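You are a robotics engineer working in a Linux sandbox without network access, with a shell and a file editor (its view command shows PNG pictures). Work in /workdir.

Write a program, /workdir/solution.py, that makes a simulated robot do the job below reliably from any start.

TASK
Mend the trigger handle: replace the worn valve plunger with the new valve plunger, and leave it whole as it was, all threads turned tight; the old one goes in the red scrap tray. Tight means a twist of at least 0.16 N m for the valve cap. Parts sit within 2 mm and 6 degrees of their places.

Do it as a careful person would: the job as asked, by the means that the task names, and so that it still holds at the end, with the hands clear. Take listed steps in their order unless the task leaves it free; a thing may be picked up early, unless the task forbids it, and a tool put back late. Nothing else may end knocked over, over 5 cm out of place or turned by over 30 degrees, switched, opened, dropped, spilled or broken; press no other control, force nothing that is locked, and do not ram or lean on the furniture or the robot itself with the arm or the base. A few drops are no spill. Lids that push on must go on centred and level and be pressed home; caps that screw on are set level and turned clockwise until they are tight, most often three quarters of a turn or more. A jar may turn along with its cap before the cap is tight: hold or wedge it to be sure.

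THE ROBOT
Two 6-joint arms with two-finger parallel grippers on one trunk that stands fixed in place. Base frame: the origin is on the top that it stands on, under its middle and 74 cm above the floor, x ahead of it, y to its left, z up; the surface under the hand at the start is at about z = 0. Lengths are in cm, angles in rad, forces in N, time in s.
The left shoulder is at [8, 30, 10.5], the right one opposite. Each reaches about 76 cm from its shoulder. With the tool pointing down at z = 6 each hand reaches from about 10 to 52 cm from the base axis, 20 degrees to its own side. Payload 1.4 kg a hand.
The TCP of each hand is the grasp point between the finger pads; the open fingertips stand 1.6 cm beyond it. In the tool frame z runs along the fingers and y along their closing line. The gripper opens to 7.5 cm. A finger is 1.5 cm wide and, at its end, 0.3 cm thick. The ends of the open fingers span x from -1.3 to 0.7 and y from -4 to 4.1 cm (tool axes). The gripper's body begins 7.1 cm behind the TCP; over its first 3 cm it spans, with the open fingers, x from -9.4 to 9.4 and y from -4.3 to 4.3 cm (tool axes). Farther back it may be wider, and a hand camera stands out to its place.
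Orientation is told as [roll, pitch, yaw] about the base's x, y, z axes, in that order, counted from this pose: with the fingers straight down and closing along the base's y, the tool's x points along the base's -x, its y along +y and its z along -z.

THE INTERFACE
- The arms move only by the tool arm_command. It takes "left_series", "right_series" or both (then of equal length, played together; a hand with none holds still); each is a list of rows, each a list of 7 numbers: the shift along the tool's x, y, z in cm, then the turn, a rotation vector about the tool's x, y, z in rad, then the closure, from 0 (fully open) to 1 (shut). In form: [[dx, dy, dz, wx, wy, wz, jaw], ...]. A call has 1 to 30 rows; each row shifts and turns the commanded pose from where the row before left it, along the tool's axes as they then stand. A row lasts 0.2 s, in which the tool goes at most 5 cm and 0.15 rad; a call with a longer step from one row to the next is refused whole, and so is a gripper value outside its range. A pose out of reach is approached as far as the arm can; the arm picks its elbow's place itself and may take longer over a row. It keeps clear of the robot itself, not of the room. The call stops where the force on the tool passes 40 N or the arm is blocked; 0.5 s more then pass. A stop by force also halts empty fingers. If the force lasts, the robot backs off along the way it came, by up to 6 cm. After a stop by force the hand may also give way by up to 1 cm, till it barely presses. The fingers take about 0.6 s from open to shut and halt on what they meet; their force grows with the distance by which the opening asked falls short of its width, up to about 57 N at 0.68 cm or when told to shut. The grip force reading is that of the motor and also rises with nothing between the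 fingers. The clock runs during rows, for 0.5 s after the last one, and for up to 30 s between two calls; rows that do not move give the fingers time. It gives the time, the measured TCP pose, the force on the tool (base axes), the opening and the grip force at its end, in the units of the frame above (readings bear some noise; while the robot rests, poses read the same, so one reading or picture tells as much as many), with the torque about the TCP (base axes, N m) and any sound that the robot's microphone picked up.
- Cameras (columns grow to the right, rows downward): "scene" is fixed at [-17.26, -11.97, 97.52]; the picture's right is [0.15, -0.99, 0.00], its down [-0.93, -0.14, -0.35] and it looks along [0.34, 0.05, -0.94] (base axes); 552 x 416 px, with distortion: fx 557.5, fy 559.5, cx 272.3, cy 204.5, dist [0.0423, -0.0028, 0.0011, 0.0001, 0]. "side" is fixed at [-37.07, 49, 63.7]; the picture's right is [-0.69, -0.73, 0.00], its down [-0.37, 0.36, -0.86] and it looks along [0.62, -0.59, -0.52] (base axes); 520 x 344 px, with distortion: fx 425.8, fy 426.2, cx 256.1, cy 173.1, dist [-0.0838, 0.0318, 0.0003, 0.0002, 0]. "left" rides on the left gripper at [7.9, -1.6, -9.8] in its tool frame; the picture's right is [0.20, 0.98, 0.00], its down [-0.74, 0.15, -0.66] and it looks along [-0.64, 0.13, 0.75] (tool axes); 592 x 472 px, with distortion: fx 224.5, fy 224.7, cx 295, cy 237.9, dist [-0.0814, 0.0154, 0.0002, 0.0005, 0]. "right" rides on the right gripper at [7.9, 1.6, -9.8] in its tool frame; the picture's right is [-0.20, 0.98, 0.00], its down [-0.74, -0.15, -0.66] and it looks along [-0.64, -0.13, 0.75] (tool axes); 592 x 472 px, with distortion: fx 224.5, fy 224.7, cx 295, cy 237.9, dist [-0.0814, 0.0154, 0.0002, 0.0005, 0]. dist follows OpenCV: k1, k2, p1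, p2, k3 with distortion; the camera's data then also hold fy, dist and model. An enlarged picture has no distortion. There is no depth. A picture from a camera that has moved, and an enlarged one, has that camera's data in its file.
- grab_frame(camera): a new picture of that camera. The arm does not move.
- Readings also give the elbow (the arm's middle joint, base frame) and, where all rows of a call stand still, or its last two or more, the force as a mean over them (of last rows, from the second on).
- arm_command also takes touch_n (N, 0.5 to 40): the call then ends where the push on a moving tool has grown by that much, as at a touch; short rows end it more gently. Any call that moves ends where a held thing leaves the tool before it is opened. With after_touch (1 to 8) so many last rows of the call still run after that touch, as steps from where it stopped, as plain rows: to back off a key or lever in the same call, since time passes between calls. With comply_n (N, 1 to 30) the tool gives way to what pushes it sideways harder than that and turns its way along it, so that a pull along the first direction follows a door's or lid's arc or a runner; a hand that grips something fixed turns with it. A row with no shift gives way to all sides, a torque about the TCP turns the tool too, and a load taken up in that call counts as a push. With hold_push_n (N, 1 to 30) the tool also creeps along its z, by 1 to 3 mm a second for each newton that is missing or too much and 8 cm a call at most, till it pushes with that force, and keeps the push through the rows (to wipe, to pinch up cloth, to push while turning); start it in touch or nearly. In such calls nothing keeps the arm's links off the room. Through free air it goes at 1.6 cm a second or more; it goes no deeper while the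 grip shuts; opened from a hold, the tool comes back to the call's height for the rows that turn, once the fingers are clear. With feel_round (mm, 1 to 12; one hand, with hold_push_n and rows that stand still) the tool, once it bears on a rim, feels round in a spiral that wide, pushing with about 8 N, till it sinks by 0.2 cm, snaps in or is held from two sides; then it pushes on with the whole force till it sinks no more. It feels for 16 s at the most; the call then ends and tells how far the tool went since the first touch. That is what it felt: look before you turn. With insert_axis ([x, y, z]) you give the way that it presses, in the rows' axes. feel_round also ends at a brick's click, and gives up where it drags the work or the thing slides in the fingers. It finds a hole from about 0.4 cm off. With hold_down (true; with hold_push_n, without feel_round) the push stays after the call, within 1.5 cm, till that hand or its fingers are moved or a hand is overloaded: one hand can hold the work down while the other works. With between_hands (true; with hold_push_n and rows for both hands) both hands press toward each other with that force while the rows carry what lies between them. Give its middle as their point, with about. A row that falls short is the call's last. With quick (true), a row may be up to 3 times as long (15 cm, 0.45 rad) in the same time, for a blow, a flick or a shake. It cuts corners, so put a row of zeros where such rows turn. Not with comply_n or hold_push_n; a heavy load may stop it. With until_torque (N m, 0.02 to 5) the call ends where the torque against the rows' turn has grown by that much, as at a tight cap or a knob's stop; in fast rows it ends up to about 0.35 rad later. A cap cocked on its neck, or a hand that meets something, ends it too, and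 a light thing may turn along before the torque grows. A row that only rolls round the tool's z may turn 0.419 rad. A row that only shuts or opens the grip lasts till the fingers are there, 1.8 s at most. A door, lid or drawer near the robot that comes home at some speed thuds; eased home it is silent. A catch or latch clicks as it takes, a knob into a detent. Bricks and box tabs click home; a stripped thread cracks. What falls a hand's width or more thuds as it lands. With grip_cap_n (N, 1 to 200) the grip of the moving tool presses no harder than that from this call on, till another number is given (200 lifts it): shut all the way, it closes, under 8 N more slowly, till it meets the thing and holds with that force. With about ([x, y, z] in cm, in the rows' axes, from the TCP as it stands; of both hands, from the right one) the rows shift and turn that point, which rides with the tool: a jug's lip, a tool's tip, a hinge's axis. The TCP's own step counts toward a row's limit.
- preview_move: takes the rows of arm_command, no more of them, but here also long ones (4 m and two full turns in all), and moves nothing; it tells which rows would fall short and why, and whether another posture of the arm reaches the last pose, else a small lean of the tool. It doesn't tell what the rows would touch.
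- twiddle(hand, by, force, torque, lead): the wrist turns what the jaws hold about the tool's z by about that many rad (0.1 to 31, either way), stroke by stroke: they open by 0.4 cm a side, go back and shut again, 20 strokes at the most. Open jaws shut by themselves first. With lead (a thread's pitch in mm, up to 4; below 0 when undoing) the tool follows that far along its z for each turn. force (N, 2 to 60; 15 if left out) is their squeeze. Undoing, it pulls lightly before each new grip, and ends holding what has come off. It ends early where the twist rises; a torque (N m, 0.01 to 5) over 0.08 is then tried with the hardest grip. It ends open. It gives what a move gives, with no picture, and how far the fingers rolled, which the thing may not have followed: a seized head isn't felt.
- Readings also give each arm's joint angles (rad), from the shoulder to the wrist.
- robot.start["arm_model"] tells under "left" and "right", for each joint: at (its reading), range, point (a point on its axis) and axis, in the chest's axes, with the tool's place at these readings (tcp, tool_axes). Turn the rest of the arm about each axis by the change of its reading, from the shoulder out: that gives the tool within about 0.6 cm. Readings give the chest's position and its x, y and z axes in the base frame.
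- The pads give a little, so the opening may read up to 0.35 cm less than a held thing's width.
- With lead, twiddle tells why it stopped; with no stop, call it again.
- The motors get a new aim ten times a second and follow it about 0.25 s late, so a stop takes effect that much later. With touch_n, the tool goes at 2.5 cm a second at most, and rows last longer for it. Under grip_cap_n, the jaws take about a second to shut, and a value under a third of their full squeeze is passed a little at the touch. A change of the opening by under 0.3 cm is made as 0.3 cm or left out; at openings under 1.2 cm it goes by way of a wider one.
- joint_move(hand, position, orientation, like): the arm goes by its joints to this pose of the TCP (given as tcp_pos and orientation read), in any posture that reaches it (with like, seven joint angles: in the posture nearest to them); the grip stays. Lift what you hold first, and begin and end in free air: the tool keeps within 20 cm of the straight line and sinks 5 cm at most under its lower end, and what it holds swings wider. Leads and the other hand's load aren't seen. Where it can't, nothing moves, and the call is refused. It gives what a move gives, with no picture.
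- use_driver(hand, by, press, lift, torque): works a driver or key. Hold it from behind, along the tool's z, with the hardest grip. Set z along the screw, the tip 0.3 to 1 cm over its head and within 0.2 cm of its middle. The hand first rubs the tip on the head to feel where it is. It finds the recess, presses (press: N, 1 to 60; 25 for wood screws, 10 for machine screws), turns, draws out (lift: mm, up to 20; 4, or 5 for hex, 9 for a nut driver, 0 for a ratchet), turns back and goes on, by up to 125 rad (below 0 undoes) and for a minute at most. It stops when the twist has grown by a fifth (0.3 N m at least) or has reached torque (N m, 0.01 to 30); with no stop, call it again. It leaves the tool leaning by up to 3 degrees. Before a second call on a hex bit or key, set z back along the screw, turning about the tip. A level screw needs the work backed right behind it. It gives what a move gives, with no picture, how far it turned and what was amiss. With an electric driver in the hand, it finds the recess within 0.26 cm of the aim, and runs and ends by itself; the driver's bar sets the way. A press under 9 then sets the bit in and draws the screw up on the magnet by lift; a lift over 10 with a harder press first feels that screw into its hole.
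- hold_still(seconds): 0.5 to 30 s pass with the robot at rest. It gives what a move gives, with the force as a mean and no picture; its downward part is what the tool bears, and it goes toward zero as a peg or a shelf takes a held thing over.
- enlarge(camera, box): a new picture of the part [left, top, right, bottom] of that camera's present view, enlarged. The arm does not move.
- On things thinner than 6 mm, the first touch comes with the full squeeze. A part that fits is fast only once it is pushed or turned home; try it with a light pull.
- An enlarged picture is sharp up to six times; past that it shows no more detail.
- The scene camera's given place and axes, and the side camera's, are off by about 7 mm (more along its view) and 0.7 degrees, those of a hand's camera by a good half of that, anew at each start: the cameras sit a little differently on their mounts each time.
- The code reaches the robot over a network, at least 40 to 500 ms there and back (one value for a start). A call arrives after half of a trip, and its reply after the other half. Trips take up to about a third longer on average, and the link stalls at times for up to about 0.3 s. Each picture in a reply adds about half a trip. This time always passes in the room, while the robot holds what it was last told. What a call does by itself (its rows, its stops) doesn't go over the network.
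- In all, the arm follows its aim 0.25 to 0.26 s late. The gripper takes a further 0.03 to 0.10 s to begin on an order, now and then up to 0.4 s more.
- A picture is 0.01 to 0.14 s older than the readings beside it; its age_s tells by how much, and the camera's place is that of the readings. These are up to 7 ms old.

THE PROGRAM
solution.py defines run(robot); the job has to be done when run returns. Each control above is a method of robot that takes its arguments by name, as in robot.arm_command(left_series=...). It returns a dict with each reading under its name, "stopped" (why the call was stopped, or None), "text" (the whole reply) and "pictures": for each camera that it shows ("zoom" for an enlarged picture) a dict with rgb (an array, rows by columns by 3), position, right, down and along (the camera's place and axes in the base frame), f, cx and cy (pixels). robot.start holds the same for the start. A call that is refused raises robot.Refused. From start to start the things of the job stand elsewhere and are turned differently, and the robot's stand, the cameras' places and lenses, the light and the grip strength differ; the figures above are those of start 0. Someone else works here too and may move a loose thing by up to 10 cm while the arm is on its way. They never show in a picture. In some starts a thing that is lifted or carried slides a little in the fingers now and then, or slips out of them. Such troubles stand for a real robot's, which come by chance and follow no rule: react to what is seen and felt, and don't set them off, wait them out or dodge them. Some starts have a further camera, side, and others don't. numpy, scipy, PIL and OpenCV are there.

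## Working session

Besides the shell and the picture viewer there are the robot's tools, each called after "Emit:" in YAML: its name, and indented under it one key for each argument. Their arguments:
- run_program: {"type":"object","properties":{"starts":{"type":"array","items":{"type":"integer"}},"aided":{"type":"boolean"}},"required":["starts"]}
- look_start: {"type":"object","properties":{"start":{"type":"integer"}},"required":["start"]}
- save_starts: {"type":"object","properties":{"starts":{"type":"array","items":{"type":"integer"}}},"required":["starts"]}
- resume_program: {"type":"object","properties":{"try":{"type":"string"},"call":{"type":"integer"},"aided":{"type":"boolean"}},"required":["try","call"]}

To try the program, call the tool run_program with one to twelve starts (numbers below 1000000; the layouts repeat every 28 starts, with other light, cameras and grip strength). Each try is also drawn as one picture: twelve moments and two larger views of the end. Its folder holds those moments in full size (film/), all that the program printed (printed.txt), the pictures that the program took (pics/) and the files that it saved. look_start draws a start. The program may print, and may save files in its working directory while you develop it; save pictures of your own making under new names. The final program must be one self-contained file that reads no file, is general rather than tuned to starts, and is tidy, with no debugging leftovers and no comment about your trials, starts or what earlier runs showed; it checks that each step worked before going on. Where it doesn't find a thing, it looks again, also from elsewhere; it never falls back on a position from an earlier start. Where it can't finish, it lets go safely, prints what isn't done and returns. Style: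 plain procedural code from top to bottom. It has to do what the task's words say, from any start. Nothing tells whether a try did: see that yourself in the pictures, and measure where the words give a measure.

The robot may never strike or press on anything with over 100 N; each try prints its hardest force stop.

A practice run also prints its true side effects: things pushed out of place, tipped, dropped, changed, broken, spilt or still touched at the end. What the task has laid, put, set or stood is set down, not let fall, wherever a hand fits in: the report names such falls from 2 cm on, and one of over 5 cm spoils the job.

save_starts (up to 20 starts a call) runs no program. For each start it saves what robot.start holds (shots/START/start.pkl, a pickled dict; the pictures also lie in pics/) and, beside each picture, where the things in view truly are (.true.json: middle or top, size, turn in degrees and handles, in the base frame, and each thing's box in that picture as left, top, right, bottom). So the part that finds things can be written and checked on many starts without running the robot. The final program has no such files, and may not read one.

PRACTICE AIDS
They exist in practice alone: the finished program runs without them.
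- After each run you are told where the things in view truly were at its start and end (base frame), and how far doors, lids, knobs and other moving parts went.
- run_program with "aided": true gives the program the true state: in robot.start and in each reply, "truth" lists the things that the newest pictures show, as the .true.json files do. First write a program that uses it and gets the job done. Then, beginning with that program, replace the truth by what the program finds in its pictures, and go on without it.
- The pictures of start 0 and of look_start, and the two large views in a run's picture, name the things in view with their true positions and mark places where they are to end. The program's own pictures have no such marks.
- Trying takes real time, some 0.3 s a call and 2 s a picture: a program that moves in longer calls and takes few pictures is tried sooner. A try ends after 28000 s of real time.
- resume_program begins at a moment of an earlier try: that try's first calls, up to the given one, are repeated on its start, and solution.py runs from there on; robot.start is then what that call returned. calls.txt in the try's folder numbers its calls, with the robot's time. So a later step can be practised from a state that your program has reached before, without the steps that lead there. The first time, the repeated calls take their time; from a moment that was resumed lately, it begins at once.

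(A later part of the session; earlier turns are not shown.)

```bash
cd /workdir; mkdir -p dev; cat > dev/ov.py <<'E'
import pickle,json,numpy as np,cv2,os
for s in range(40):
    d=pickle.load(open(f'shots/{s}/start.pkl','rb'))
    th={}
    for c in d['pictures']:
        for t in json.load(open(f'shots/{s}/pics/000_{c}.true.json'))['things']:
            if 'centre' in t: th[t['name']]=(t['centre'],t['size'],t['yaw'])
    print(s,list(d['pictures']),d['pictures']['scene']['rgb'].shape,d['pictures']['scene']['position'],d['left_tcp_pos'],d['right_tcp_pos'],d['chest position'])
    for k,v in sorted(th.items()): print('     ',k,v)
E
python3 dev/ov.py
```

```text
0 ['scene', 'right', 'left', 'side'] (416, 552, 3) [-17.26 -11.97  97.52] [39.73, 29.35, 11.69] [30.74, -29.43, 12.6] [-0.0, 0.0, 10.48]
      leaflet ([40.9, -11.7, 13.3], [42.0, 19.3, 26.5], -81.0)
      new valve plunger ([22.5, -24.8, 2.3], [1.5, 1.5, 4.5], 138.0)
      red scrap tray ([17.3, 8.9, 1.5], [14.0, 10.0, 3.0], -115.0)
      spares board ([12.0, -43.5, 0.8], [7.2, 6.0, 1.5], -90.0)
      valve cap ([14.5, -20.0, 7.6], [3.0, 3.0, 3.2], -90.0)
1 ['scene', 'right', 'left', 'side'] (416, 552, 3) [ -9.41  -3.63 109.07] [39.82, 29.28, 12.45] [38.83, -22.0, 13.1] [-0.01, -0.0, 10.5]
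      leaflet ([47.9, -20.7, 13.3], [42.0, 19.3, 26.5], -90.0)
      new valve plunger ([12.5, -49.5, 2.3], [1.5, 1.5, 4.5], 132.0)
      red scrap tray ([22.0, 1.4, 1.5], [14.0, 10.0, 3.0], -54.0)
      spares board ([12.0, -44.7, 0.8], [7.2, 6.0, 1.5], -68.0)
      valve cap ([14.5, -20.0, 7.6], [3.0, 3.0, 3.2], -90.0)
2 ['scene', 'right', 'left', 'side'] (416, 552, 3) [ 22.72   4.34 113.06] [23.83, 45.94, 11.45] [39.76, -29.4, 12.12] [-0.01, 0.0, 10.5]
      leaflet ([36.4, 27.1, 13.3], [42.0, 19.3, 26.5], -85.0)
      new valve plunger ([15.2, 3.3, 2.3], [1.5, 1.5, 4.5], -116.0)
      plain trigger housing ([53.1, -30.8, 2.3], [11.4, 4.4, 3.1], -86.0)
      red scrap tray ([16.5, 47.9, 1.5], [14.0, 10.0, 3.0], -104.0)
      returns bench stock tray ([50.0, -31.0, 2.3], [17.0, 23.0, 4.5], -89.0)
      spares board ([12.0, -3.5, 0.8], [7.2, 6.0, 1.5], -90.0)
      valve cap ([14.5, 20.0, 7.6], [3.0, 3.0, 3.2], -90.0)
3 ['scene', 'right', 'left', 'side'] (416, 552, 3) [-28.13  29.47 141.43] [29.46, 37.34, 13.08] [39.96, -29.32, 12.14] [-0.01, 0.0, 10.51]
      leaflet ([39.3, 29.5, 13.3], [42.0, 19.3, 26.5], -97.0)
      new valve plunger ([21.2, 13.1, 2.3], [1.5, 1.5, 4.5], 76.0)
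      plain trigger housing ([53.1, -30.8, 2.3], [11.4, 4.4, 3.1], -86.0)
      red scrap tray ([13.1, 49.6, 1.5], [14.0, 10.0, 3.0], -93.0)
      returns bench stock tray ([50.0, -31.0, 2.3], [17.0, 23.0, 4.5], -89.0)
      spares board ([12.0, -3.5, 0.8], [7.2, 6.0, 1.5], -90.0)
      valve cap ([14.5, 20.0, 7.6], [3.0, 3.0, 3.2], -90.0)
4 ['scene', 'right', 'left', 'side'] (416, 552, 3) [  6.1    4.74 106.35] [39.86, 29.35, 12.46] [30.79, -29.51, 13.06] [-0.01, 0.0, 10.49]
      leaflet ([41.2, -26.1, 13.3], [42.0, 19.3, 26.5], -75.0)
      new valve plunger ([22.1, -27.9, 2.3], [1.5, 1.5, 4.5], 24.0)
      red scrap tray ([16.4, 9.9, 1.5], [14.0, 10.0, 3.0], -121.0)
      spares board ([12.0, -43.5, 0.8], [7.2, 6.0, 1.5], -90.0)
      valve cap ([14.5, -20.0, 7.6], [3.0, 3.0, 3.2], -90.0)
5 ['scene', 'right', 'left', 'side'] (416, 552, 3) [-25.98  24.04 108.98] [30.06, 24.2, 13.24] [39.86, -29.37, 12.15] [0.01, -0.01, 10.47]
      leaflet ([39.4, 33.0, 13.3], [42.0, 19.3, 26.5], -75.0)
      new valve plunger ([6.5, 3.6, 2.3], [1.5, 1.5, 4.5], 17.0)
      plain trigger housing ([53.1, -30.8, 2.3], [11.4, 4.4, 3.1], -86.0)
      red scrap tray ([9.2, 50.2, 1.5], [14.0, 10.0, 3.0], -125.0)
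      returns bench stock tray ([50.0, -31.0, 2.3], [17.0, 23.0, 4.5], -89.0)
      spares board ([12.0, -3.5, 0.8], [7.2, 6.0, 1.5], -90.0)
      valve cap ([14.5, 20.0, 7.6], [3.0, 3.0, 3.2], -90.0)
6 ['scene', 'right', 'left', 'side'] (416, 552, 3) [-15.78  19.25 102.35] [39.89, 30.36, 11.49] [39.8, -29.32, 12.09] [0.0, -0.0, 10.5]
      leaflet ([39.0, 4.3, 13.3], [42.0, 19.3, 26.5], -83.0)
      new valve plunger ([15.1, -6.6, 2.3], [1.5, 1.5, 4.5], 76.0)
      plain trigger housing ([53.1, -40.8, 2.3], [11.4, 4.4, 3.1], -86.0)
      red scrap tray ([19.7, 36.3, 1.5], [14.0, 10.0, 3.0], -85.0)
      returns bench stock tray ([50.0, -41.0, 2.3], [17.0, 23.0, 4.5], -89.0)
      spares board ([12.0, -13.5, 0.8], [7.2, 6.0, 1.5], -90.0)
      valve cap ([14.5, 10.0, 7.6], [3.0, 3.0, 3.2], -90.0)
7 ['scene', 'right', 'left', 'side'] (416, 552, 3) [ 53.     1.46 110.54] [39.78, 29.2, 10.42] [39.81, -29.43, 13.02] [-0.0, 0.02, 10.49]
      leaflet ([25.2, -53.6, 13.3], [42.0, 19.3, 26.5], 140.0)
      new valve plunger ([16.8, 0.3, 2.3], [1.5, 1.5, 4.5], 95.0)
      red scrap tray ([58.3, -47.6, 1.5], [14.0, 10.0, 3.0], 108.0)
      spares board ([24.4, -6.0, 0.8], [7.2, 6.0, 1.5], 135.0)
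      valve cap ([39.2, -24.4, 7.6], [3.0, 3.0, 3.2], 135.0)
8 ['scene', 'right', 'left', 'side'] (416, 552, 3) [-11.38  27.24 109.96] [30.67, 29.32, 14.4] [39.76, -29.33, 12.18] [-0.0, 0.0, 10.48]
      leaflet ([41.6, 22.4, 13.3], [42.0, 19.3, 26.5], -92.0)
      new valve plunger ([25.8, 12.8, 2.3], [1.5, 1.5, 4.5], -11.0)
      plain trigger housing ([53.1, -30.8, 2.3], [11.4, 4.4, 3.1], -86.0)
      red scrap tray ([12.7, 47.8, 1.5], [14.0, 10.0, 3.0], -60.0)
      returns bench stock tray ([50.0, -31.0, 2.3], [17.0, 23.0, 4.5], -89.0)
      spares board ([12.0, -3.5, 0.8], [7.2, 6.0, 1.5], -90.0)
      valve cap ([14.5, 20.0, 7.6], [3.0, 3.0, 3.2], -90.0)
9 ['scene', 'right', 'left', 'side'] (416, 552, 3) [-10.04  -1.67  61.38] [39.78, 29.24, 11.54] [23.62, -46.03, 12.3] [0.02, 0.01, 10.48]
      leaflet ([35.3, -28.4, 13.3], [42.0, 19.3, 26.5], -71.0)
      new valve plunger ([6.0, -12.6, 2.3], [1.5, 1.5, 4.5], 30.0)
      plain trigger housing ([53.1, -70.8, 2.3], [11.4, 4.4, 3.1], -86.0)
      red scrap tray ([22.6, 8.2, 1.5], [14.0, 10.0, 3.0], -120.0)
      returns bench stock tray ([50.0, -71.0, 2.3], [17.0, 23.0, 4.5], -89.0)
      spares board ([12.0, -43.5, 0.8], [7.2, 6.0, 1.5], -90.0)
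      valve cap ([14.5, -20.0, 7.6], [3.0, 3.0, 3.2], -90.0)
10 ['scene', 'right', 'left', 'side'] (416, 552, 3) [-10.5  -22.67 112.3 ] [39.79, 29.43, 11.58] [30.57, -29.34, 12.39] [0.02, 0.01, 10.51]
      leaflet ([47.8, -26.3, 13.3], [42.0, 19.3, 26.5], -89.0)
      new valve plunger ([9.9, -55.8, 2.3], [1.5, 1.5, 4.5], 176.0)
      red scrap tray ([20.5, 12.1, 1.5], [14.0, 10.0, 3.0], -97.0)
      spares board ([12.0, -43.5, 0.8], [7.2, 6.0, 1.5], -90.0)
      valve cap ([14.5, -20.0, 7.6], [3.0, 3.0, 3.2], -90.0)
11 ['scene', 'right', 'left', 'side'] (416, 552, 3) [-14.53  -8.15 109.35] [30.2, 24.22, 13.29] [39.79, -29.36, 12.17] [0.01, -0.01, 10.49]
      leaflet ([40.4, 21.4, 13.3], [42.0, 19.3, 26.5], -81.0)
      new valve plunger ([21.5, 17.9, 2.3], [1.5, 1.5, 4.5], 180.0)
      plain trigger housing ([53.1, -30.8, 2.3], [11.4, 4.4, 3.1], -86.0)
      red scrap tray ([10.8, 52.5, 1.5], [14.0, 10.0, 3.0], -92.0)
      returns bench stock tray ([50.0, -31.0, 2.3], [17.0, 23.0, 4.5], -89.0)
      spares board ([12.0, -3.5, 0.8], [7.2, 6.0, 1.5], -90.0)
      valve cap ([14.5, 20.0, 7.6], [3.0, 3.0, 3.2], -90.0)
12 ['scene', 'right', 'left', 'side'] (416, 552, 3) [ 65.88  -5.25 108.34] [39.79, 29.33, 11.33] [30.87, -29.34, 18.26] [0.0, -0.0, 10.48]
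      leaflet ([30.1, -47.6, 13.3], [42.0, 19.3, 26.5], 122.0)
      new valve plunger ([8.0, -12.4, 2.3], [1.5, 1.5, 4.5], 45.0)
      red scrap tray ([67.5, -37.4, 1.5], [14.0, 10.0, 3.0], 108.0)
      spares board ([24.4, -6.0, 0.8], [7.2, 6.0, 1.5], 135.0)
      valve cap ([39.2, -24.4, 7.6], [3.0, 3.0, 3.2], 135.0)
13 ['scene', 'right', 'left', 'side'] (416, 552, 3) [ 42.47   2.9  107.74] [39.76, 29.32, 11.3] [39.82, -29.34, 12.09] [-0.0, -0.01, 10.5]
      leaflet ([24.3, -55.1, 13.3], [42.0, 19.3, 26.5], 140.0)
      new valve plunger ([45.1, -22.8, 2.3], [1.5, 1.5, 4.5], -139.0)
      red scrap tray ([60.5, -31.2, 1.5], [14.0, 10.0, 3.0], 98.0)
      spares board ([24.4, -6.0, 0.8], [7.2, 6.0, 1.5], 135.0)
      valve cap ([39.2, -24.4, 7.6], [3.0, 3.0, 3.2], 135.0)
14 ['scene', 'right', 'left', 'side'] (416, 552, 3) [-16.52  -6.92 144.65] [30.61, 29.35, 13.2] [39.8, -29.35, 12.5] [-0.01, -0.01, 10.51]
      leaflet ([46.1, 21.7, 13.3], [42.0, 19.3, 26.5], -73.0)
      new valve plunger ([19.2, 15.5, 2.3], [1.5, 1.5, 4.5], 128.0)
      plain trigger housing ([53.1, -30.8, 2.3], [11.4, 4.4, 3.1], -86.0)
      red scrap tray ([10.6, 48.9, 1.5], [14.0, 10.0, 3.0], -61.0)
      returns bench stock tray ([50.0, -31.0, 2.3], [17.0, 23.0, 4.5], -89.0)
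      spares board ([12.0, -3.5, 0.8], [7.2, 6.0, 1.5], -90.0)
      valve cap ([14.5, 20.0, 7.6], [3.0, 3.0, 3.2], -90.0)
15 ['scene', 'right', 'left', 'side'] (416, 552, 3) [ -2.92  13.97 115.51] [30.59, 29.4, 13.24] [39.85, -29.27, 12.14] [0.01, -0.01, 10.51]
      leaflet ([42.3, 24.3, 13.3], [42.0, 19.3, 26.5], -93.0)
      new valve plunger ([19.4, -4.0, 2.3], [1.5, 1.5, 4.5], -94.0)
      plain trigger housing ([53.1, -30.8, 2.3], [11.4, 4.4, 3.1], -86.0)
      red scrap tray ([6.4, 49.6, 1.5], [14.0, 10.0, 3.0], -97.0)
      returns bench stock tray ([50.0, -31.0, 2.3], [17.0, 23.0, 4.5], -89.0)
      spares board ([12.0, -3.5, 0.8], [7.2, 6.0, 1.5], -90.0)
      valve cap ([14.5, 20.0, 7.6], [3.0, 3.0, 3.2], -90.0)
16 ['scene', 'right', 'left', 'side'] (416, 552, 3) [ 54.37  35.19 133.46] [39.82, 29.34, 11.38] [39.82, -29.36, 12.14] [-0.02, 0.0, 10.5]
      leaflet ([30.6, -49.6, 13.3], [42.0, 19.3, 26.5], 128.0)
      new valve plunger ([11.8, -18.4, 2.3], [1.5, 1.5, 4.5], -46.0)
      red scrap tray ([60.5, -32.8, 1.5], [14.0, 10.0, 3.0], 129.0)
      spares board ([24.4, -6.0, 0.8], [7.2, 6.0, 1.5], 135.0)
      valve cap ([39.2, -24.4, 7.6], [3.0, 3.0, 3.2], 135.0)
17 ['scene', 'right', 'left', 'side'] (416, 552, 3) [-30.73  38.15 140.67] [30.67, 29.35, 12.75] [39.77, -29.27, 12.13] [-0.0, 0.02, 10.51]
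      leaflet ([46.7, 23.6, 13.3], [42.0, 19.3, 26.5], -71.0)
      new valve plunger ([11.7, 3.7, 2.3], [1.5, 1.5, 4.5], 92.0)
      plain trigger housing ([53.1, -30.8, 2.3], [11.4, 4.4, 3.1], -86.0)
      red scrap tray ([17.4, 53.0, 1.5], [14.0, 10.0, 3.0], -112.0)
      returns bench stock tray ([50.0, -31.0, 2.3], [17.0, 23.0, 4.5], -89.0)
      spares board ([12.0, -3.5, 0.8], [7.2, 6.0, 1.5], -90.0)
      valve cap ([14.5, 20.0, 7.6], [3.0, 3.0, 3.2], -90.0)
18 ['scene', 'right', 'left', 'side'] (416, 552, 3) [ 35.51   4.37 106.88] [39.85, 29.28, 11.37] [39.82, -29.27, 12.18] [-0.02, 0.0, 10.48]
      leaflet ([27.3, 52.6, 13.3], [42.0, 19.3, 26.5], 30.0)
      new valve plunger ([52.1, 31.3, 2.3], [1.5, 1.5, 4.5], -6.0)
      red scrap tray ([38.4, 4.0, 1.5], [14.0, 10.0, 3.0], 59.0)
      spares board ([57.6, 39.2, 0.8], [7.2, 6.0, 1.5], 45.0)
      valve cap ([39.2, 24.4, 7.6], [3.0, 3.0, 3.2], 45.0)
19 ['scene', 'right', 'left', 'side'] (416, 552, 3) [ 13.25  19.38 105.29] [39.96, 29.3, 12.86] [30.8, -29.55, 13.8] [0.0, -0.0, 10.5]
      leaflet ([40.5, -27.3, 13.3], [42.0, 19.3, 26.5], -71.0)
      new valve plunger ([20.9, -18.3, 2.3], [1.5, 1.5, 4.5], 101.0)
      red scrap tray ([12.1, 11.7, 1.5], [14.0, 10.0, 3.0], -96.0)
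      spares board ([12.0, -43.5, 0.8], [7.2, 6.0, 1.5], -90.0)
      valve cap ([14.5, -20.0, 7.6], [3.0, 3.0, 3.2], -90.0)
20 ['scene', 'right', 'left', 'side'] (416, 552, 3) [-27.37  27.33 141.29] [30.76, 29.38, 13.14] [39.86, -29.36, 12.1] [0.0, -0.01, 10.49]
      leaflet ([40.2, 21.2, 13.3], [42.0, 19.3, 26.5], -103.0)
      new valve plunger ([22.2, -1.0, 2.3], [1.5, 1.5, 4.5], 24.0)
      plain trigger housing ([53.1, -30.8, 2.3], [11.4, 4.4, 3.1], -86.0)
      red scrap tray ([16.7, 48.6, 1.5], [14.0, 10.0, 3.0], -62.0)
      returns bench stock tray ([50.0, -31.0, 2.3], [17.0, 23.0, 4.5], -89.0)
      spares board ([12.0, -3.5, 0.8], [7.2, 6.0, 1.5], -90.0)
      valve cap ([14.5, 20.0, 7.6], [3.0, 3.0, 3.2], -90.0)
21 ['scene', 'right', 'left', 'side'] (416, 552, 3) [ 20.82 -22.62 114.44] [39.62, 29.35, 11.73] [30.72, -29.38, 12.45] [0.02, 0.03, 10.49]
      leaflet ([45.6, -26.6, 13.3], [42.0, 19.3, 26.5], -94.0)
      new valve plunger ([22.9, -57.6, 2.3], [1.5, 1.5, 4.5], 10.0)
      red scrap tray ([14.6, 6.8, 1.5], [14.0, 10.0, 3.0], -92.0)
      spares board ([12.0, -43.5, 0.8], [7.2, 6.0, 1.5], -90.0)
      valve cap ([14.5, -20.0, 7.6], [3.0, 3.0, 3.2], -90.0)
22 ['scene', 'right', 'left', 'side'] (416, 552, 3) [-15.43  16.45 110.21] [30.6, 29.4, 13.59] [39.83, -29.28, 12.41] [0.0, 0.01, 10.49]
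      leaflet ([40.4, 25.1, 13.3], [42.0, 19.3, 26.5], -90.0)
      new valve plunger ([22.1, 18.3, 2.3], [1.5, 1.5, 4.5], 93.0)
      plain trigger housing ([53.1, -30.8, 2.3], [11.4, 4.4, 3.1], -86.0)
      red scrap tray ([10.9, 48.0, 1.5], [14.0, 10.0, 3.0], -99.0)
      returns bench stock tray ([50.0, -31.0, 2.3], [17.0, 23.0, 4.5], -89.0)
      spares board ([12.0, -3.5, 0.8], [7.2, 6.0, 1.5], -90.0)
      valve cap ([14.5, 20.0, 7.6], [3.0, 3.0, 3.2], -90.0)
23 ['scene', 'right', 'left', 'side'] (416, 552, 3) [-32.7  -14.05 141.73] [30.59, 29.34, 12.21] [39.81, -29.3, 12.16] [-0.01, -0.01, 10.48]
      leaflet ([46.0, 8.2, 13.3], [42.0, 19.3, 26.5], -82.0)
      new valve plunger ([21.0, 1.4, 2.3], [1.5, 1.5, 4.5], -43.0)
      plain trigger housing ([53.1, -30.8, 2.3], [11.4, 4.4, 3.1], -86.0)
      red scrap tray ([7.1, 52.2, 1.5], [14.0, 10.0, 3.0], -128.0)
      returns bench stock tray ([50.0, -31.0, 2.3], [17.0, 23.0, 4.5], -89.0)
      spares board ([12.0, -3.5, 0.8], [7.2, 6.0, 1.5], -90.0)
      valve cap ([14.5, 20.0, 7.6], [3.0, 3.0, 3.2], -90.0)
24 ['scene', 'right', 'left', 'side'] (416, 552, 3) [ 10.43   5.09 109.52] [39.77, 29.38, 11.67] [23.74, -46.14, 12.37] [-0.01, 0.01, 10.48]
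      leaflet ([37.3, -30.6, 13.3], [42.0, 19.3, 26.5], -82.0)
      new valve plunger ([21.6, -38.9, 2.3], [1.5, 1.5, 4.5], 171.0)
      plain trigger housing ([46.9, -70.9, 2.3], [11.4, 4.4, 3.1], -91.0)
      red scrap tray ([12.6, 12.6, 1.5], [14.0, 10.0, 3.0], -124.0)
      returns bench stock tray ([50.0, -71.0, 2.3], [17.0, 23.0, 4.5], -89.0)
      spares board ([12.0, -43.5, 0.8], [7.2, 6.0, 1.5], -90.0)
      valve cap ([14.5, -20.0, 7.6], [3.0, 3.0, 3.2], -90.0)
25 ['scene', 'right', 'left', 'side'] (416, 552, 3) [ -9.67   2.54 111.21] [30.69, 29.36, 13.79] [39.79, -29.37, 12.19] [0.01, 0.0, 10.51]
      leaflet ([41.3, 24.0, 13.3], [42.0, 19.3, 26.5], -103.0)
      new valve plunger ([20.9, 22.3, 2.3], [1.5, 1.5, 4.5], 41.0)
      plain trigger housing ([53.1, -30.8, 2.3], [11.4, 4.4, 3.1], -86.0)
      red scrap tray ([12.7, 49.5, 1.5], [14.0, 10.0, 3.0], -115.0)
      returns bench stock tray ([50.0, -31.0, 2.3], [17.0, 23.0, 4.5], -89.0)
      spares board ([12.0, -3.5, 0.8], [7.2, 6.0, 1.5], -90.0)
      valve cap ([14.5, 20.0, 7.6], [3.0, 3.0, 3.2], -90.0)
26 ['scene', 'right', 'left', 'side'] (416, 552, 3) [-40.18   6.67 140.08] [29.21, 37.47, 11.33] [39.83, -29.33, 12.17] [0.02, 0.0, 10.47]
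      leaflet ([36.4, 8.6, 13.3], [42.0, 19.3, 26.5], -92.0)
      new valve plunger ([10.3, -15.0, 2.3], [1.5, 1.5, 4.5], -49.0)
      plain trigger housing ([53.1, -30.8, 2.3], [11.4, 4.4, 3.1], -86.0)
      red scrap tray ([21.9, 51.1, 1.5], [14.0, 10.0, 3.0], -111.0)
      returns bench stock tray ([50.0, -31.0, 2.3], [17.0, 23.0, 4.5], -89.0)
      spares board ([12.0, -3.5, 0.8], [7.2, 6.0, 1.5], -90.0)
      valve cap ([14.5, 20.0, 7.6], [3.0, 3.0, 3.2], -90.0)
27 ['scene', 'right', 'left', 'side'] (416, 552, 3) [ -7.54   1.8  112.96] [30.7, 29.36, 13.13] [39.82, -29.32, 12.11] [-0.01, 0.01, 10.5]
      leaflet ([46.4, 17.5, 13.3], [42.0, 19.3, 26.5], -84.0)
      new valve plunger ([22.1, 19.6, 2.3], [1.5, 1.5, 4.5], 115.0)
      plain trigger housing ([53.1, -30.8, 2.3], [11.4, 4.4, 3.1], -86.0)
      red scrap tray ([10.7, 51.4, 1.5], [14.0, 10.0, 3.0], -83.0)
      returns bench stock tray ([50.0, -31.0, 2.3], [17.0, 23.0, 4.5], -89.0)
      spares board ([12.0, -3.5, 0.8], [7.2, 6.0, 1.5], -90.0)
      valve cap ([14.5, 20.0, 7.6], [3.0, 3.0, 3.2], -90.0)
28 ['scene', 'right', 'left', 'side'] (416, 552, 3) [ 20.27   3.56 104.15] [39.72, 29.34, 11.64] [30.71, -29.42, 12.55] [0.0, 0.0, 10.5]
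      leaflet ([40.9, -11.7, 13.3], [42.0, 19.3, 26.5], -81.0)
      new valve plunger ([22.5, -24.8, 2.3], [1.5, 1.5, 4.5], 138.0)
      red scrap tray ([17.3, 8.9, 1.5], [14.0, 10.0, 3.0], -115.0)
      spares board ([12.0, -43.5, 0.8], [7.2, 6.0, 1.5], -90.0)
      valve cap ([14.5, -20.0, 7.6], [3.0, 3.0, 3.2], -90.0)
29 ['scene', 'right', 'left', 'side'] (416, 552, 3) [-11.49 -30.96 106.44] [39.85, 29.29, 12.43] [38.84, -22.02, 13.09] [0.01, -0.0, 10.52]
      leaflet ([47.9, -20.7, 13.3], [42.0, 19.3, 26.5], -90.0)
      new valve plunger ([12.5, -49.5, 2.3], [1.5, 1.5, 4.5], 132.0)
      red scrap tray ([22.0, 1.4, 1.5], [14.0, 10.0, 3.0], -54.0)
      spares board ([12.0, -44.7, 0.8], [7.2, 6.0, 1.5], -68.0)
      valve cap ([14.5, -20.0, 7.6], [3.0, 3.0, 3.2], -90.0)
30 ['scene', 'right', 'left', 'side'] (416, 552, 3) [-11.03  31.93 108.26] [23.83, 45.97, 11.46] [39.79, -29.39, 12.17] [-0.01, 0.0, 10.51]
      leaflet ([36.5, 27.1, 13.3], [42.0, 19.3, 26.5], -85.0)
      new valve plunger ([15.2, 3.3, 2.3], [1.5, 1.5, 4.5], -116.0)
      plain trigger housing ([53.1, -30.8, 2.3], [11.4, 4.4, 3.1], -86.0)
      red scrap tray ([16.5, 47.9, 1.5], [14.0, 10.0, 3.0], -104.0)
      returns bench stock tray ([50.0, -31.0, 2.3], [17.0, 23.0, 4.5], -89.0)
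      spares board ([12.0, -3.5, 0.8], [7.2, 6.0, 1.5], -90.0)
      valve cap ([14.5, 20.0, 7.6], [3.0, 3.0, 3.2], -90.0)
31 ['scene', 'right', 'left', 'side'] (416, 552, 3) [ -1.88  16.62 113.12] [29.46, 37.36, 13.06] [39.95, -29.31, 12.14] [0.01, 0.01, 10.52]
      leaflet ([39.3, 29.5, 13.3], [42.0, 19.3, 26.5], -97.0)
      new valve plunger ([21.2, 13.1, 2.3], [1.5, 1.5, 4.5], 76.0)
      plain trigger housing ([53.1, -30.8, 2.3], [11.4, 4.4, 3.1], -86.0)
      red scrap tray ([13.1, 49.6, 1.5], [14.0, 10.0, 3.0], -93.0)
      returns bench stock tray ([50.0, -31.0, 2.3], [17.0, 23.0, 4.5], -89.0)
      spares board ([12.0, -3.5, 0.8], [7.2, 6.0, 1.5], -90.0)
      valve cap ([14.5, 20.0, 7.6], [3.0, 3.0, 3.2], -90.0)
32 ['scene', 'right', 'left', 'side'] (416, 552, 3) [ 13.16  18.33 104.62] [39.88, 29.35, 12.47] [30.8, -29.53, 13.08] [0.0, -0.01, 10.5]
      leaflet ([41.2, -26.1, 13.3], [42.0, 19.3, 26.5], -74.0)
      new valve plunger ([22.1, -27.9, 2.3], [1.5, 1.5, 4.5], 24.0)
      red scrap tray ([16.4, 9.9, 1.5], [14.0, 10.0, 3.0], -121.0)
      spares board ([12.0, -43.5, 0.8], [7.2, 6.0, 1.5], -90.0)
      valve cap ([14.5, -20.0, 7.6], [3.0, 3.0, 3.2], -90.0)
33 ['scene', 'right', 'left', 'side'] (416, 552, 3) [-24.92  -6.29 145.12] [30.09, 24.17, 13.24] [39.85, -29.36, 12.12] [0.0, 0.01, 10.51]
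      leaflet ([39.4, 33.0, 13.3], [42.0, 19.3, 26.5], -75.0)
      new valve plunger ([6.5, 3.6, 2.3], [1.5, 1.5, 4.5], 17.0)
      plain trigger housing ([53.1, -30.8, 2.3], [11.4, 4.4, 3.1], -86.0)
      red scrap tray ([9.2, 50.2, 1.5], [14.0, 10.0, 3.0], -125.0)
      returns bench stock tray ([50.0, -31.0, 2.3], [17.0, 23.0, 4.5], -89.0)
      spares board ([12.0, -3.5, 0.8], [7.2, 6.0, 1.5], -90.0)
      valve cap ([14.5, 20.0, 7.6], [3.0, 3.0, 3.2], -90.0)
34 ['scene', 'right', 'left', 'side'] (416, 552, 3) [ 18.54   1.36 108.43] [39.73, 29.34, 11.37] [39.78, -29.32, 12.08] [0.0, 0.01, 10.51]
      leaflet ([39.0, 4.3, 13.3], [42.0, 19.3, 26.5], -83.0)
      new valve plunger ([15.1, -6.6, 2.3], [1.5, 1.5, 4.5], 76.0)
      plain trigger housing ([53.1, -40.8, 2.3], [11.4, 4.4, 3.1], -86.0)
      red scrap tray ([19.7, 36.3, 1.5], [14.0, 10.0, 3.0], -85.0)
      returns bench stock tray ([50.0, -41.0, 2.3], [17.0, 23.0, 4.5], -89.0)
      spares board ([12.0, -13.5, 0.8], [7.2, 6.0, 1.5], -90.0)
      valve cap ([14.5, 10.0, 7.6], [3.0, 3.0, 3.2], -90.0)
35 ['scene', 'right', 'left', 'side'] (416, 552, 3) [ 50.62   0.49 110.92] [39.78, 29.2, 10.43] [39.82, -29.39, 13.04] [0.02, 0.0, 10.49]
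      leaflet ([25.2, -53.6, 13.3], [42.0, 19.3, 26.5], 140.0)
      new valve plunger ([16.8, 0.3, 2.3], [1.5, 1.5, 4.5], 95.0)
      red scrap tray ([58.3, -47.6, 1.5], [14.0, 10.0, 3.0], 108.0)
      spares board ([24.4, -6.0, 0.8], [7.2, 6.0, 1.5], 135.0)
      valve cap ([39.2, -24.4, 7.6], [3.0, 3.0, 3.2], 135.0)
36 ['scene', 'right', 'left', 'side'] (416, 552, 3) [-26.47  28.05 142.15] [30.67, 29.33, 14.37] [39.75, -29.3, 12.18] [0.01, -0.01, 10.49]
      leaflet ([41.6, 22.4, 13.3], [42.0, 19.3, 26.5], -92.0)
      new valve plunger ([25.8, 12.8, 2.3], [1.5, 1.5, 4.5], -11.0)
      plain trigger housing ([53.1, -30.8, 2.3], [11.4, 4.4, 3.1], -86.0)
      red scrap tray ([12.7, 47.8, 1.5], [14.0, 10.0, 3.0], -60.0)
      returns bench stock tray ([50.0, -31.0, 2.3], [17.0, 23.0, 4.5], -89.0)
      spares board ([12.0, -3.5, 0.8], [7.2, 6.0, 1.5], -90.0)
      valve cap ([14.5, 20.0, 7.6], [3.0, 3.0, 3.2], -90.0)
37 ['scene', 'right', 'left', 'side'] (416, 552, 3) [ 39.76   9.14 105.69] [39.75, 29.24, 11.55] [23.66, -46.05, 12.32] [0.01, 0.01, 10.5]
      leaflet ([35.3, -28.4, 13.3], [42.0, 19.3, 26.5], -71.0)
      new valve plunger ([6.0, -12.6, 2.3], [1.5, 1.5, 4.5], 30.0)
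      plain trigger housing ([53.1, -70.8, 2.3], [11.4, 4.4, 3.1], -86.0)
      red scrap tray ([22.6, 8.2, 1.5], [14.0, 10.0, 3.0], -120.0)
      returns bench stock tray ([50.0, -71.0, 2.3], [17.0, 23.0, 4.5], -89.0)
      spares board ([12.0, -43.5, 0.8], [7.2, 6.0, 1.5], -90.0)
      valve cap ([14.5, -20.0, 7.6], [3.0, 3.0, 3.2], -90.0)
38 ['scene', 'right', 'left', 'side'] (416, 552, 3) [-15.5  -27.54 110.3 ] [39.8, 29.42, 11.56] [30.6, -29.33, 12.38] [-0.01, 0.0, 10.5]
      leaflet ([47.8, -26.3, 13.3], [42.0, 19.3, 26.5], -89.0)
      new valve plunger ([9.9, -55.8, 2.3], [1.5, 1.5, 4.5], 176.0)
      red scrap tray ([20.5, 12.1, 1.5], [14.0, 10.0, 3.0], -97.0)
      spares board ([12.0, -43.5, 0.8], [7.2, 6.0, 1.5], -90.0)
      valve cap ([14.5, -20.0, 7.6], [3.0, 3.0, 3.2], -90.0)
39 ['scene', 'right', 'left', 'side'] (416, 552, 3) [ 31.03  20.22 149.92] [30.18, 24.23, 13.29] [39.8, -29.35, 12.14] [0.01, -0.0, 10.51]
      leaflet ([40.4, 21.4, 13.3], [42.0, 19.3, 26.5], -81.0)
      new valve plunger ([21.5, 17.9, 2.3], [1.5, 1.5, 4.5], 180.0)
      plain trigger housing ([53.1, -30.8, 2.3], [11.4, 4.4, 3.1], -86.0)
      red scrap tray ([10.8, 52.5, 1.5], [14.0, 10.0, 3.0], -92.0)
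      returns bench stock tray ([50.0, -31.0, 2.3], [17.0, 23.0, 4.5], -89.0)
      spares board ([12.0, -3.5, 0.8], [7.2, 6.0, 1.5], -90.0)
      valve cap ([14.5, 20.0, 7.6], [3.0, 3.0, 3.2], -90.0)
```

```bash
cd /workdir; cat > dev/sheet.py <<'E'
import pickle,json,numpy as np,cv2,os,sys
cam=sys.argv[1]; a=int(sys.argv[2]); n=int(sys.argv[3])
ims=[]
for s in range(a,a+n):
    d=pickle.load(open(f'shots/{s}/start.pkl','rb'))
    im=cv2.resize(d['pictures'][cam]['rgb'][:,:,::-1],(552,416)).copy()
    cv2.putText(im,str(s),(5,25),0,0.9,(0,255,255),2)
    ims.append(im)
rows=[np.hstack(ims[i:i+3]) for i in range(0,n,3)]
cv2.imwrite(f'dev/sheet_{cam}_{a}.png',np.vstack(rows))
E
python3 dev/sheet.py scene 0 9; python3 dev/sheet.py scene 9 9;python3 dev/sheet.py scene 18 9
```

```text
(no output)
```

View /workdir/dev/sheet_scene_0.png

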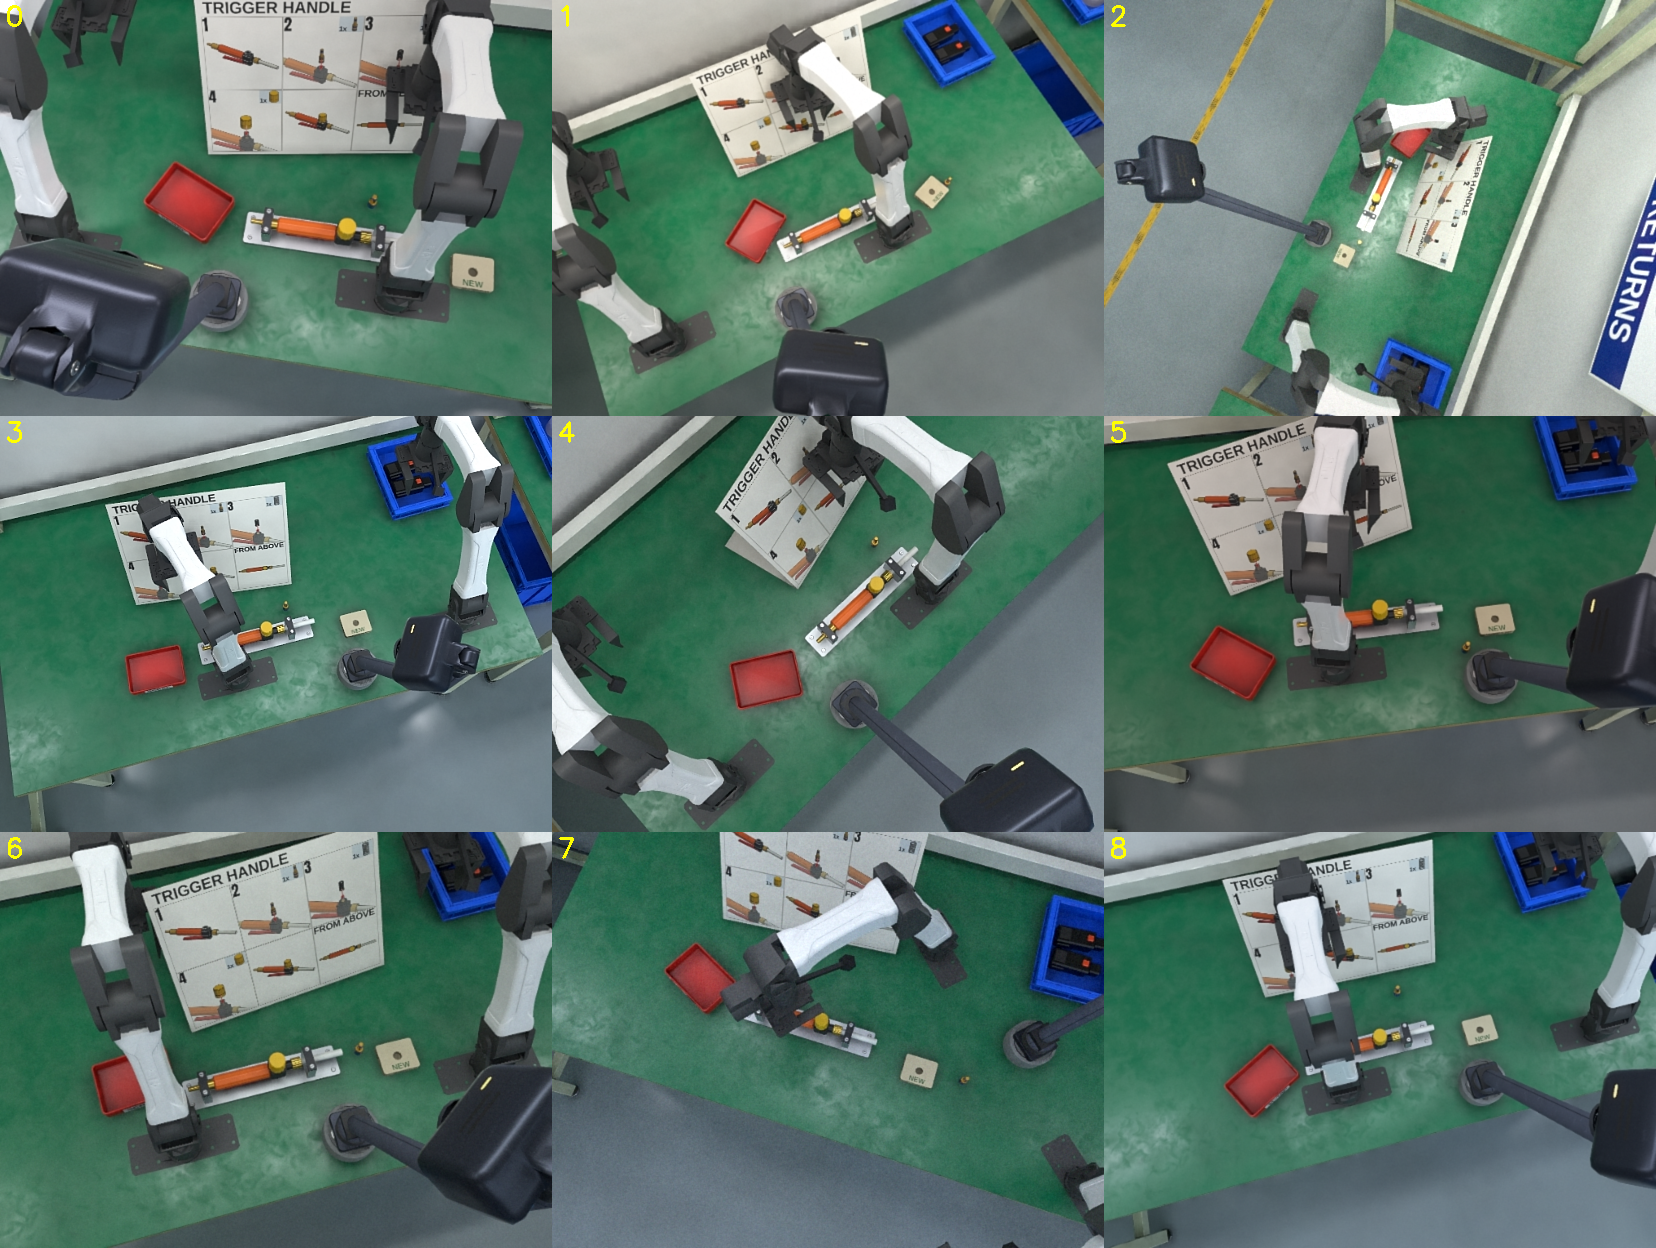

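View /workdir/dev/sheet_scene_9.png

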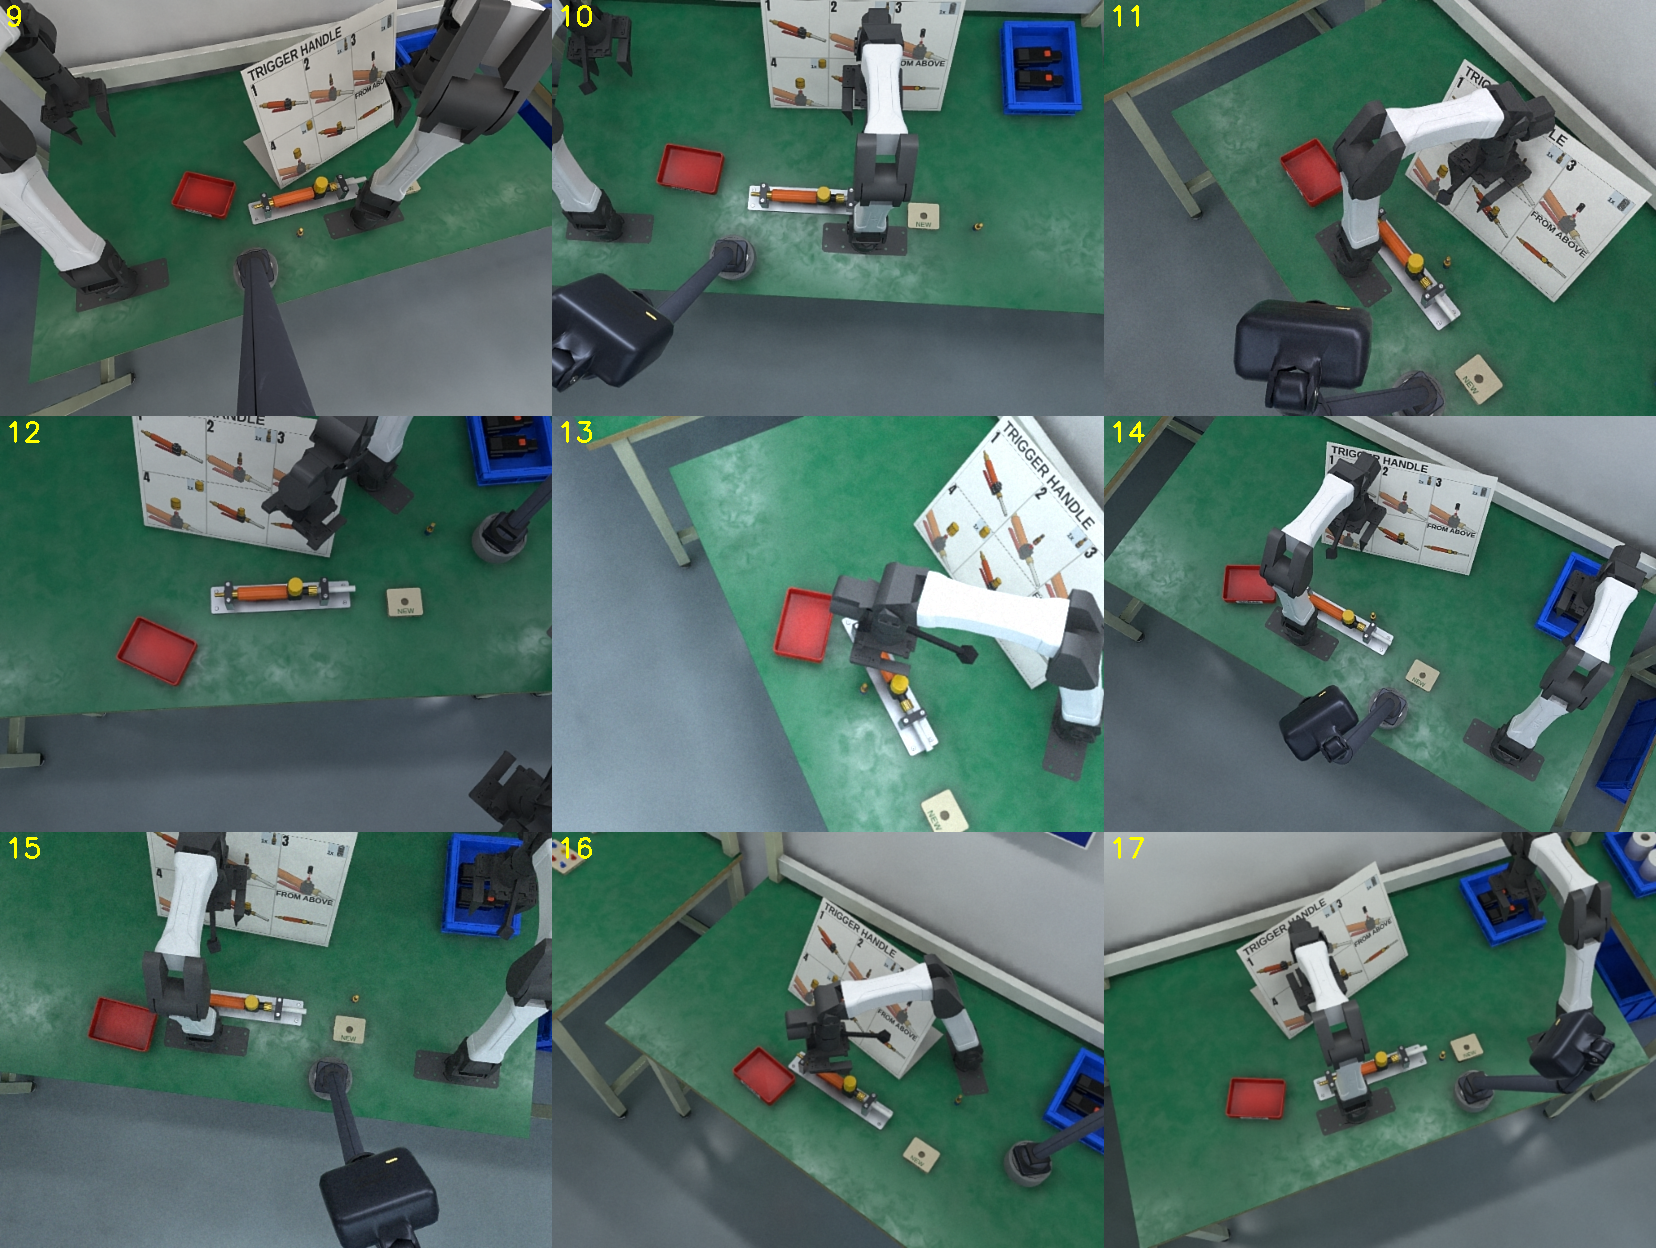

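View /workdir/dev/sheet_scene_18.png

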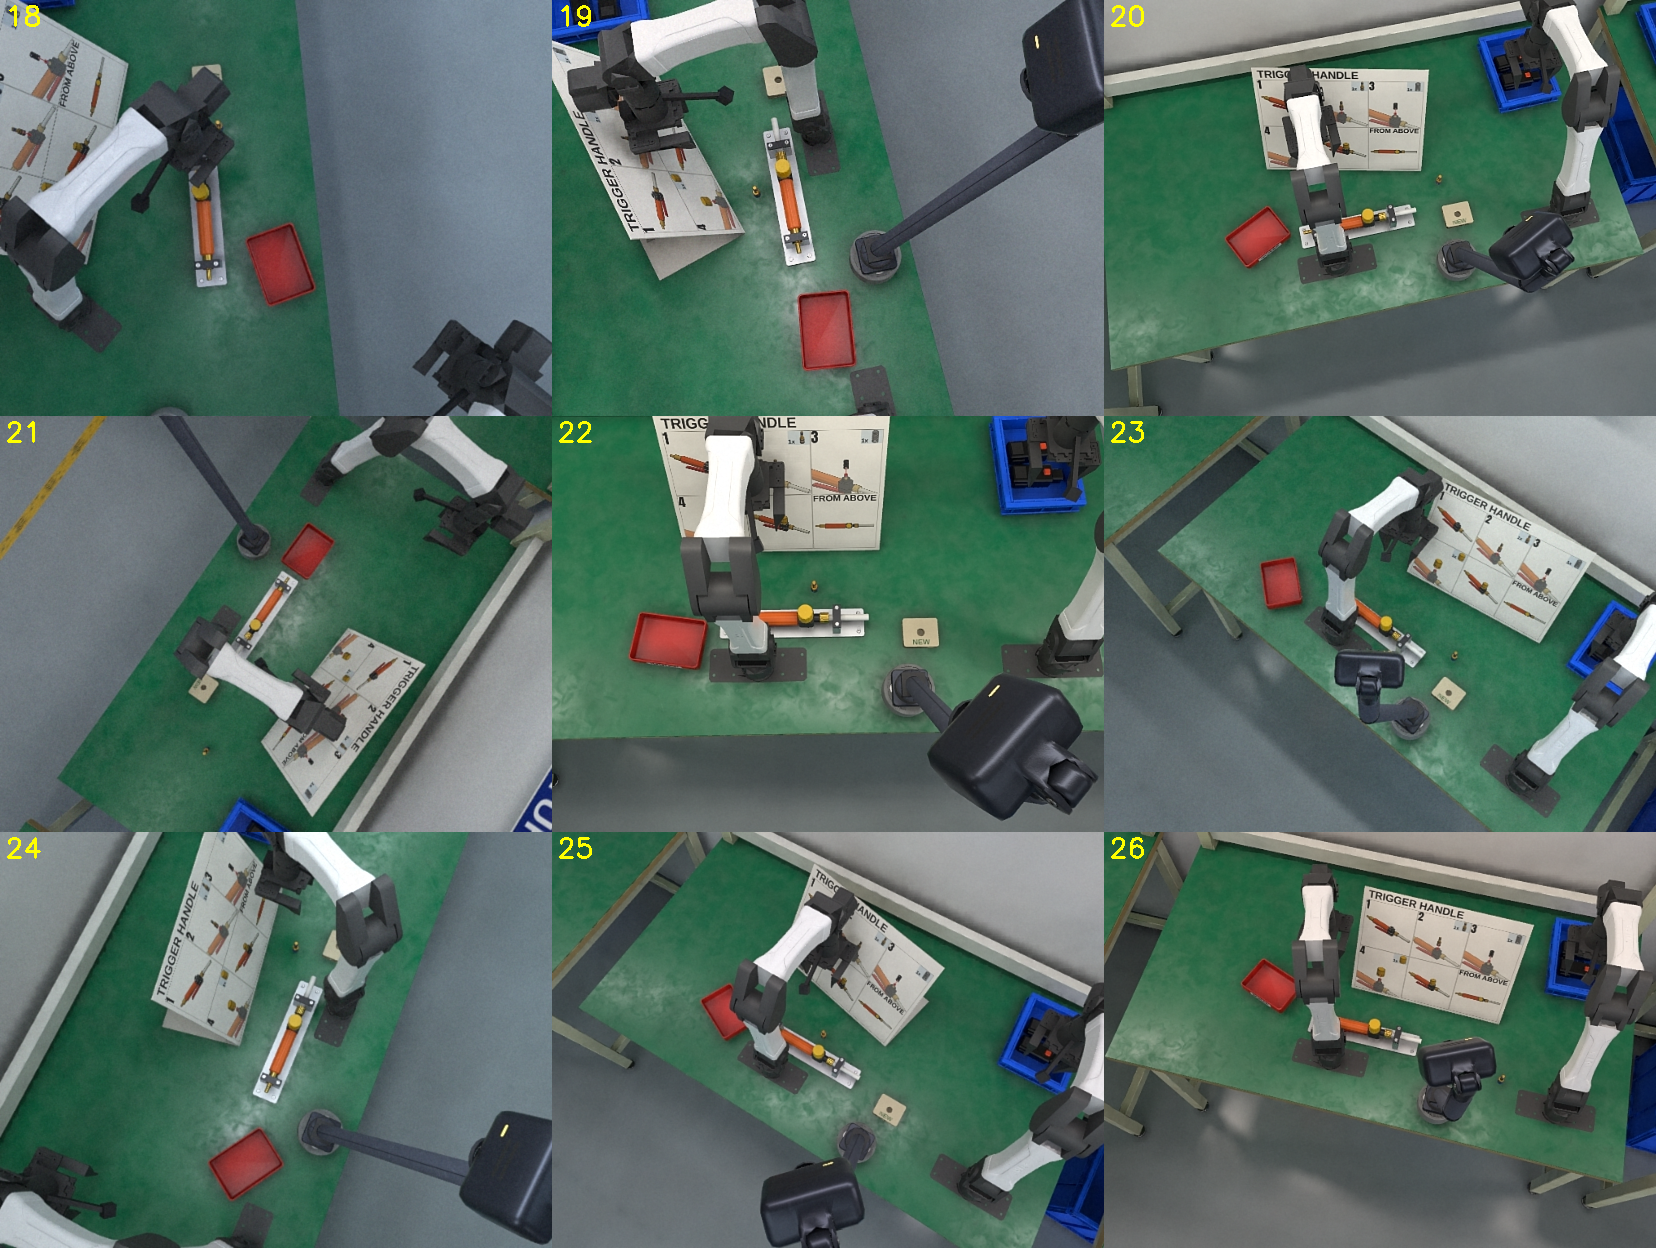

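```bash
cd /workdir; cat > solution.py <<'E'
def run(robot):
    for box in ([140,0,390,200],[225,20,315,110],[300,5,390,95],[160,120,250,200],[230,95,320,175],[300,80,390,160],[150,45,245,135],[180,200,350,280],[250,205,310,260],[340,195,380,235],[365,195,425,250]):
        r=robot.enlarge(camera='scene',box=box)
        print(r['text'], {k:(v.shape if k=='rgb' else v) for k,v in r['pictures']['zoom'].items()})
    print([a for a in dir(robot) if not a.startswith('_')])
E
```

```text
(no output)
```

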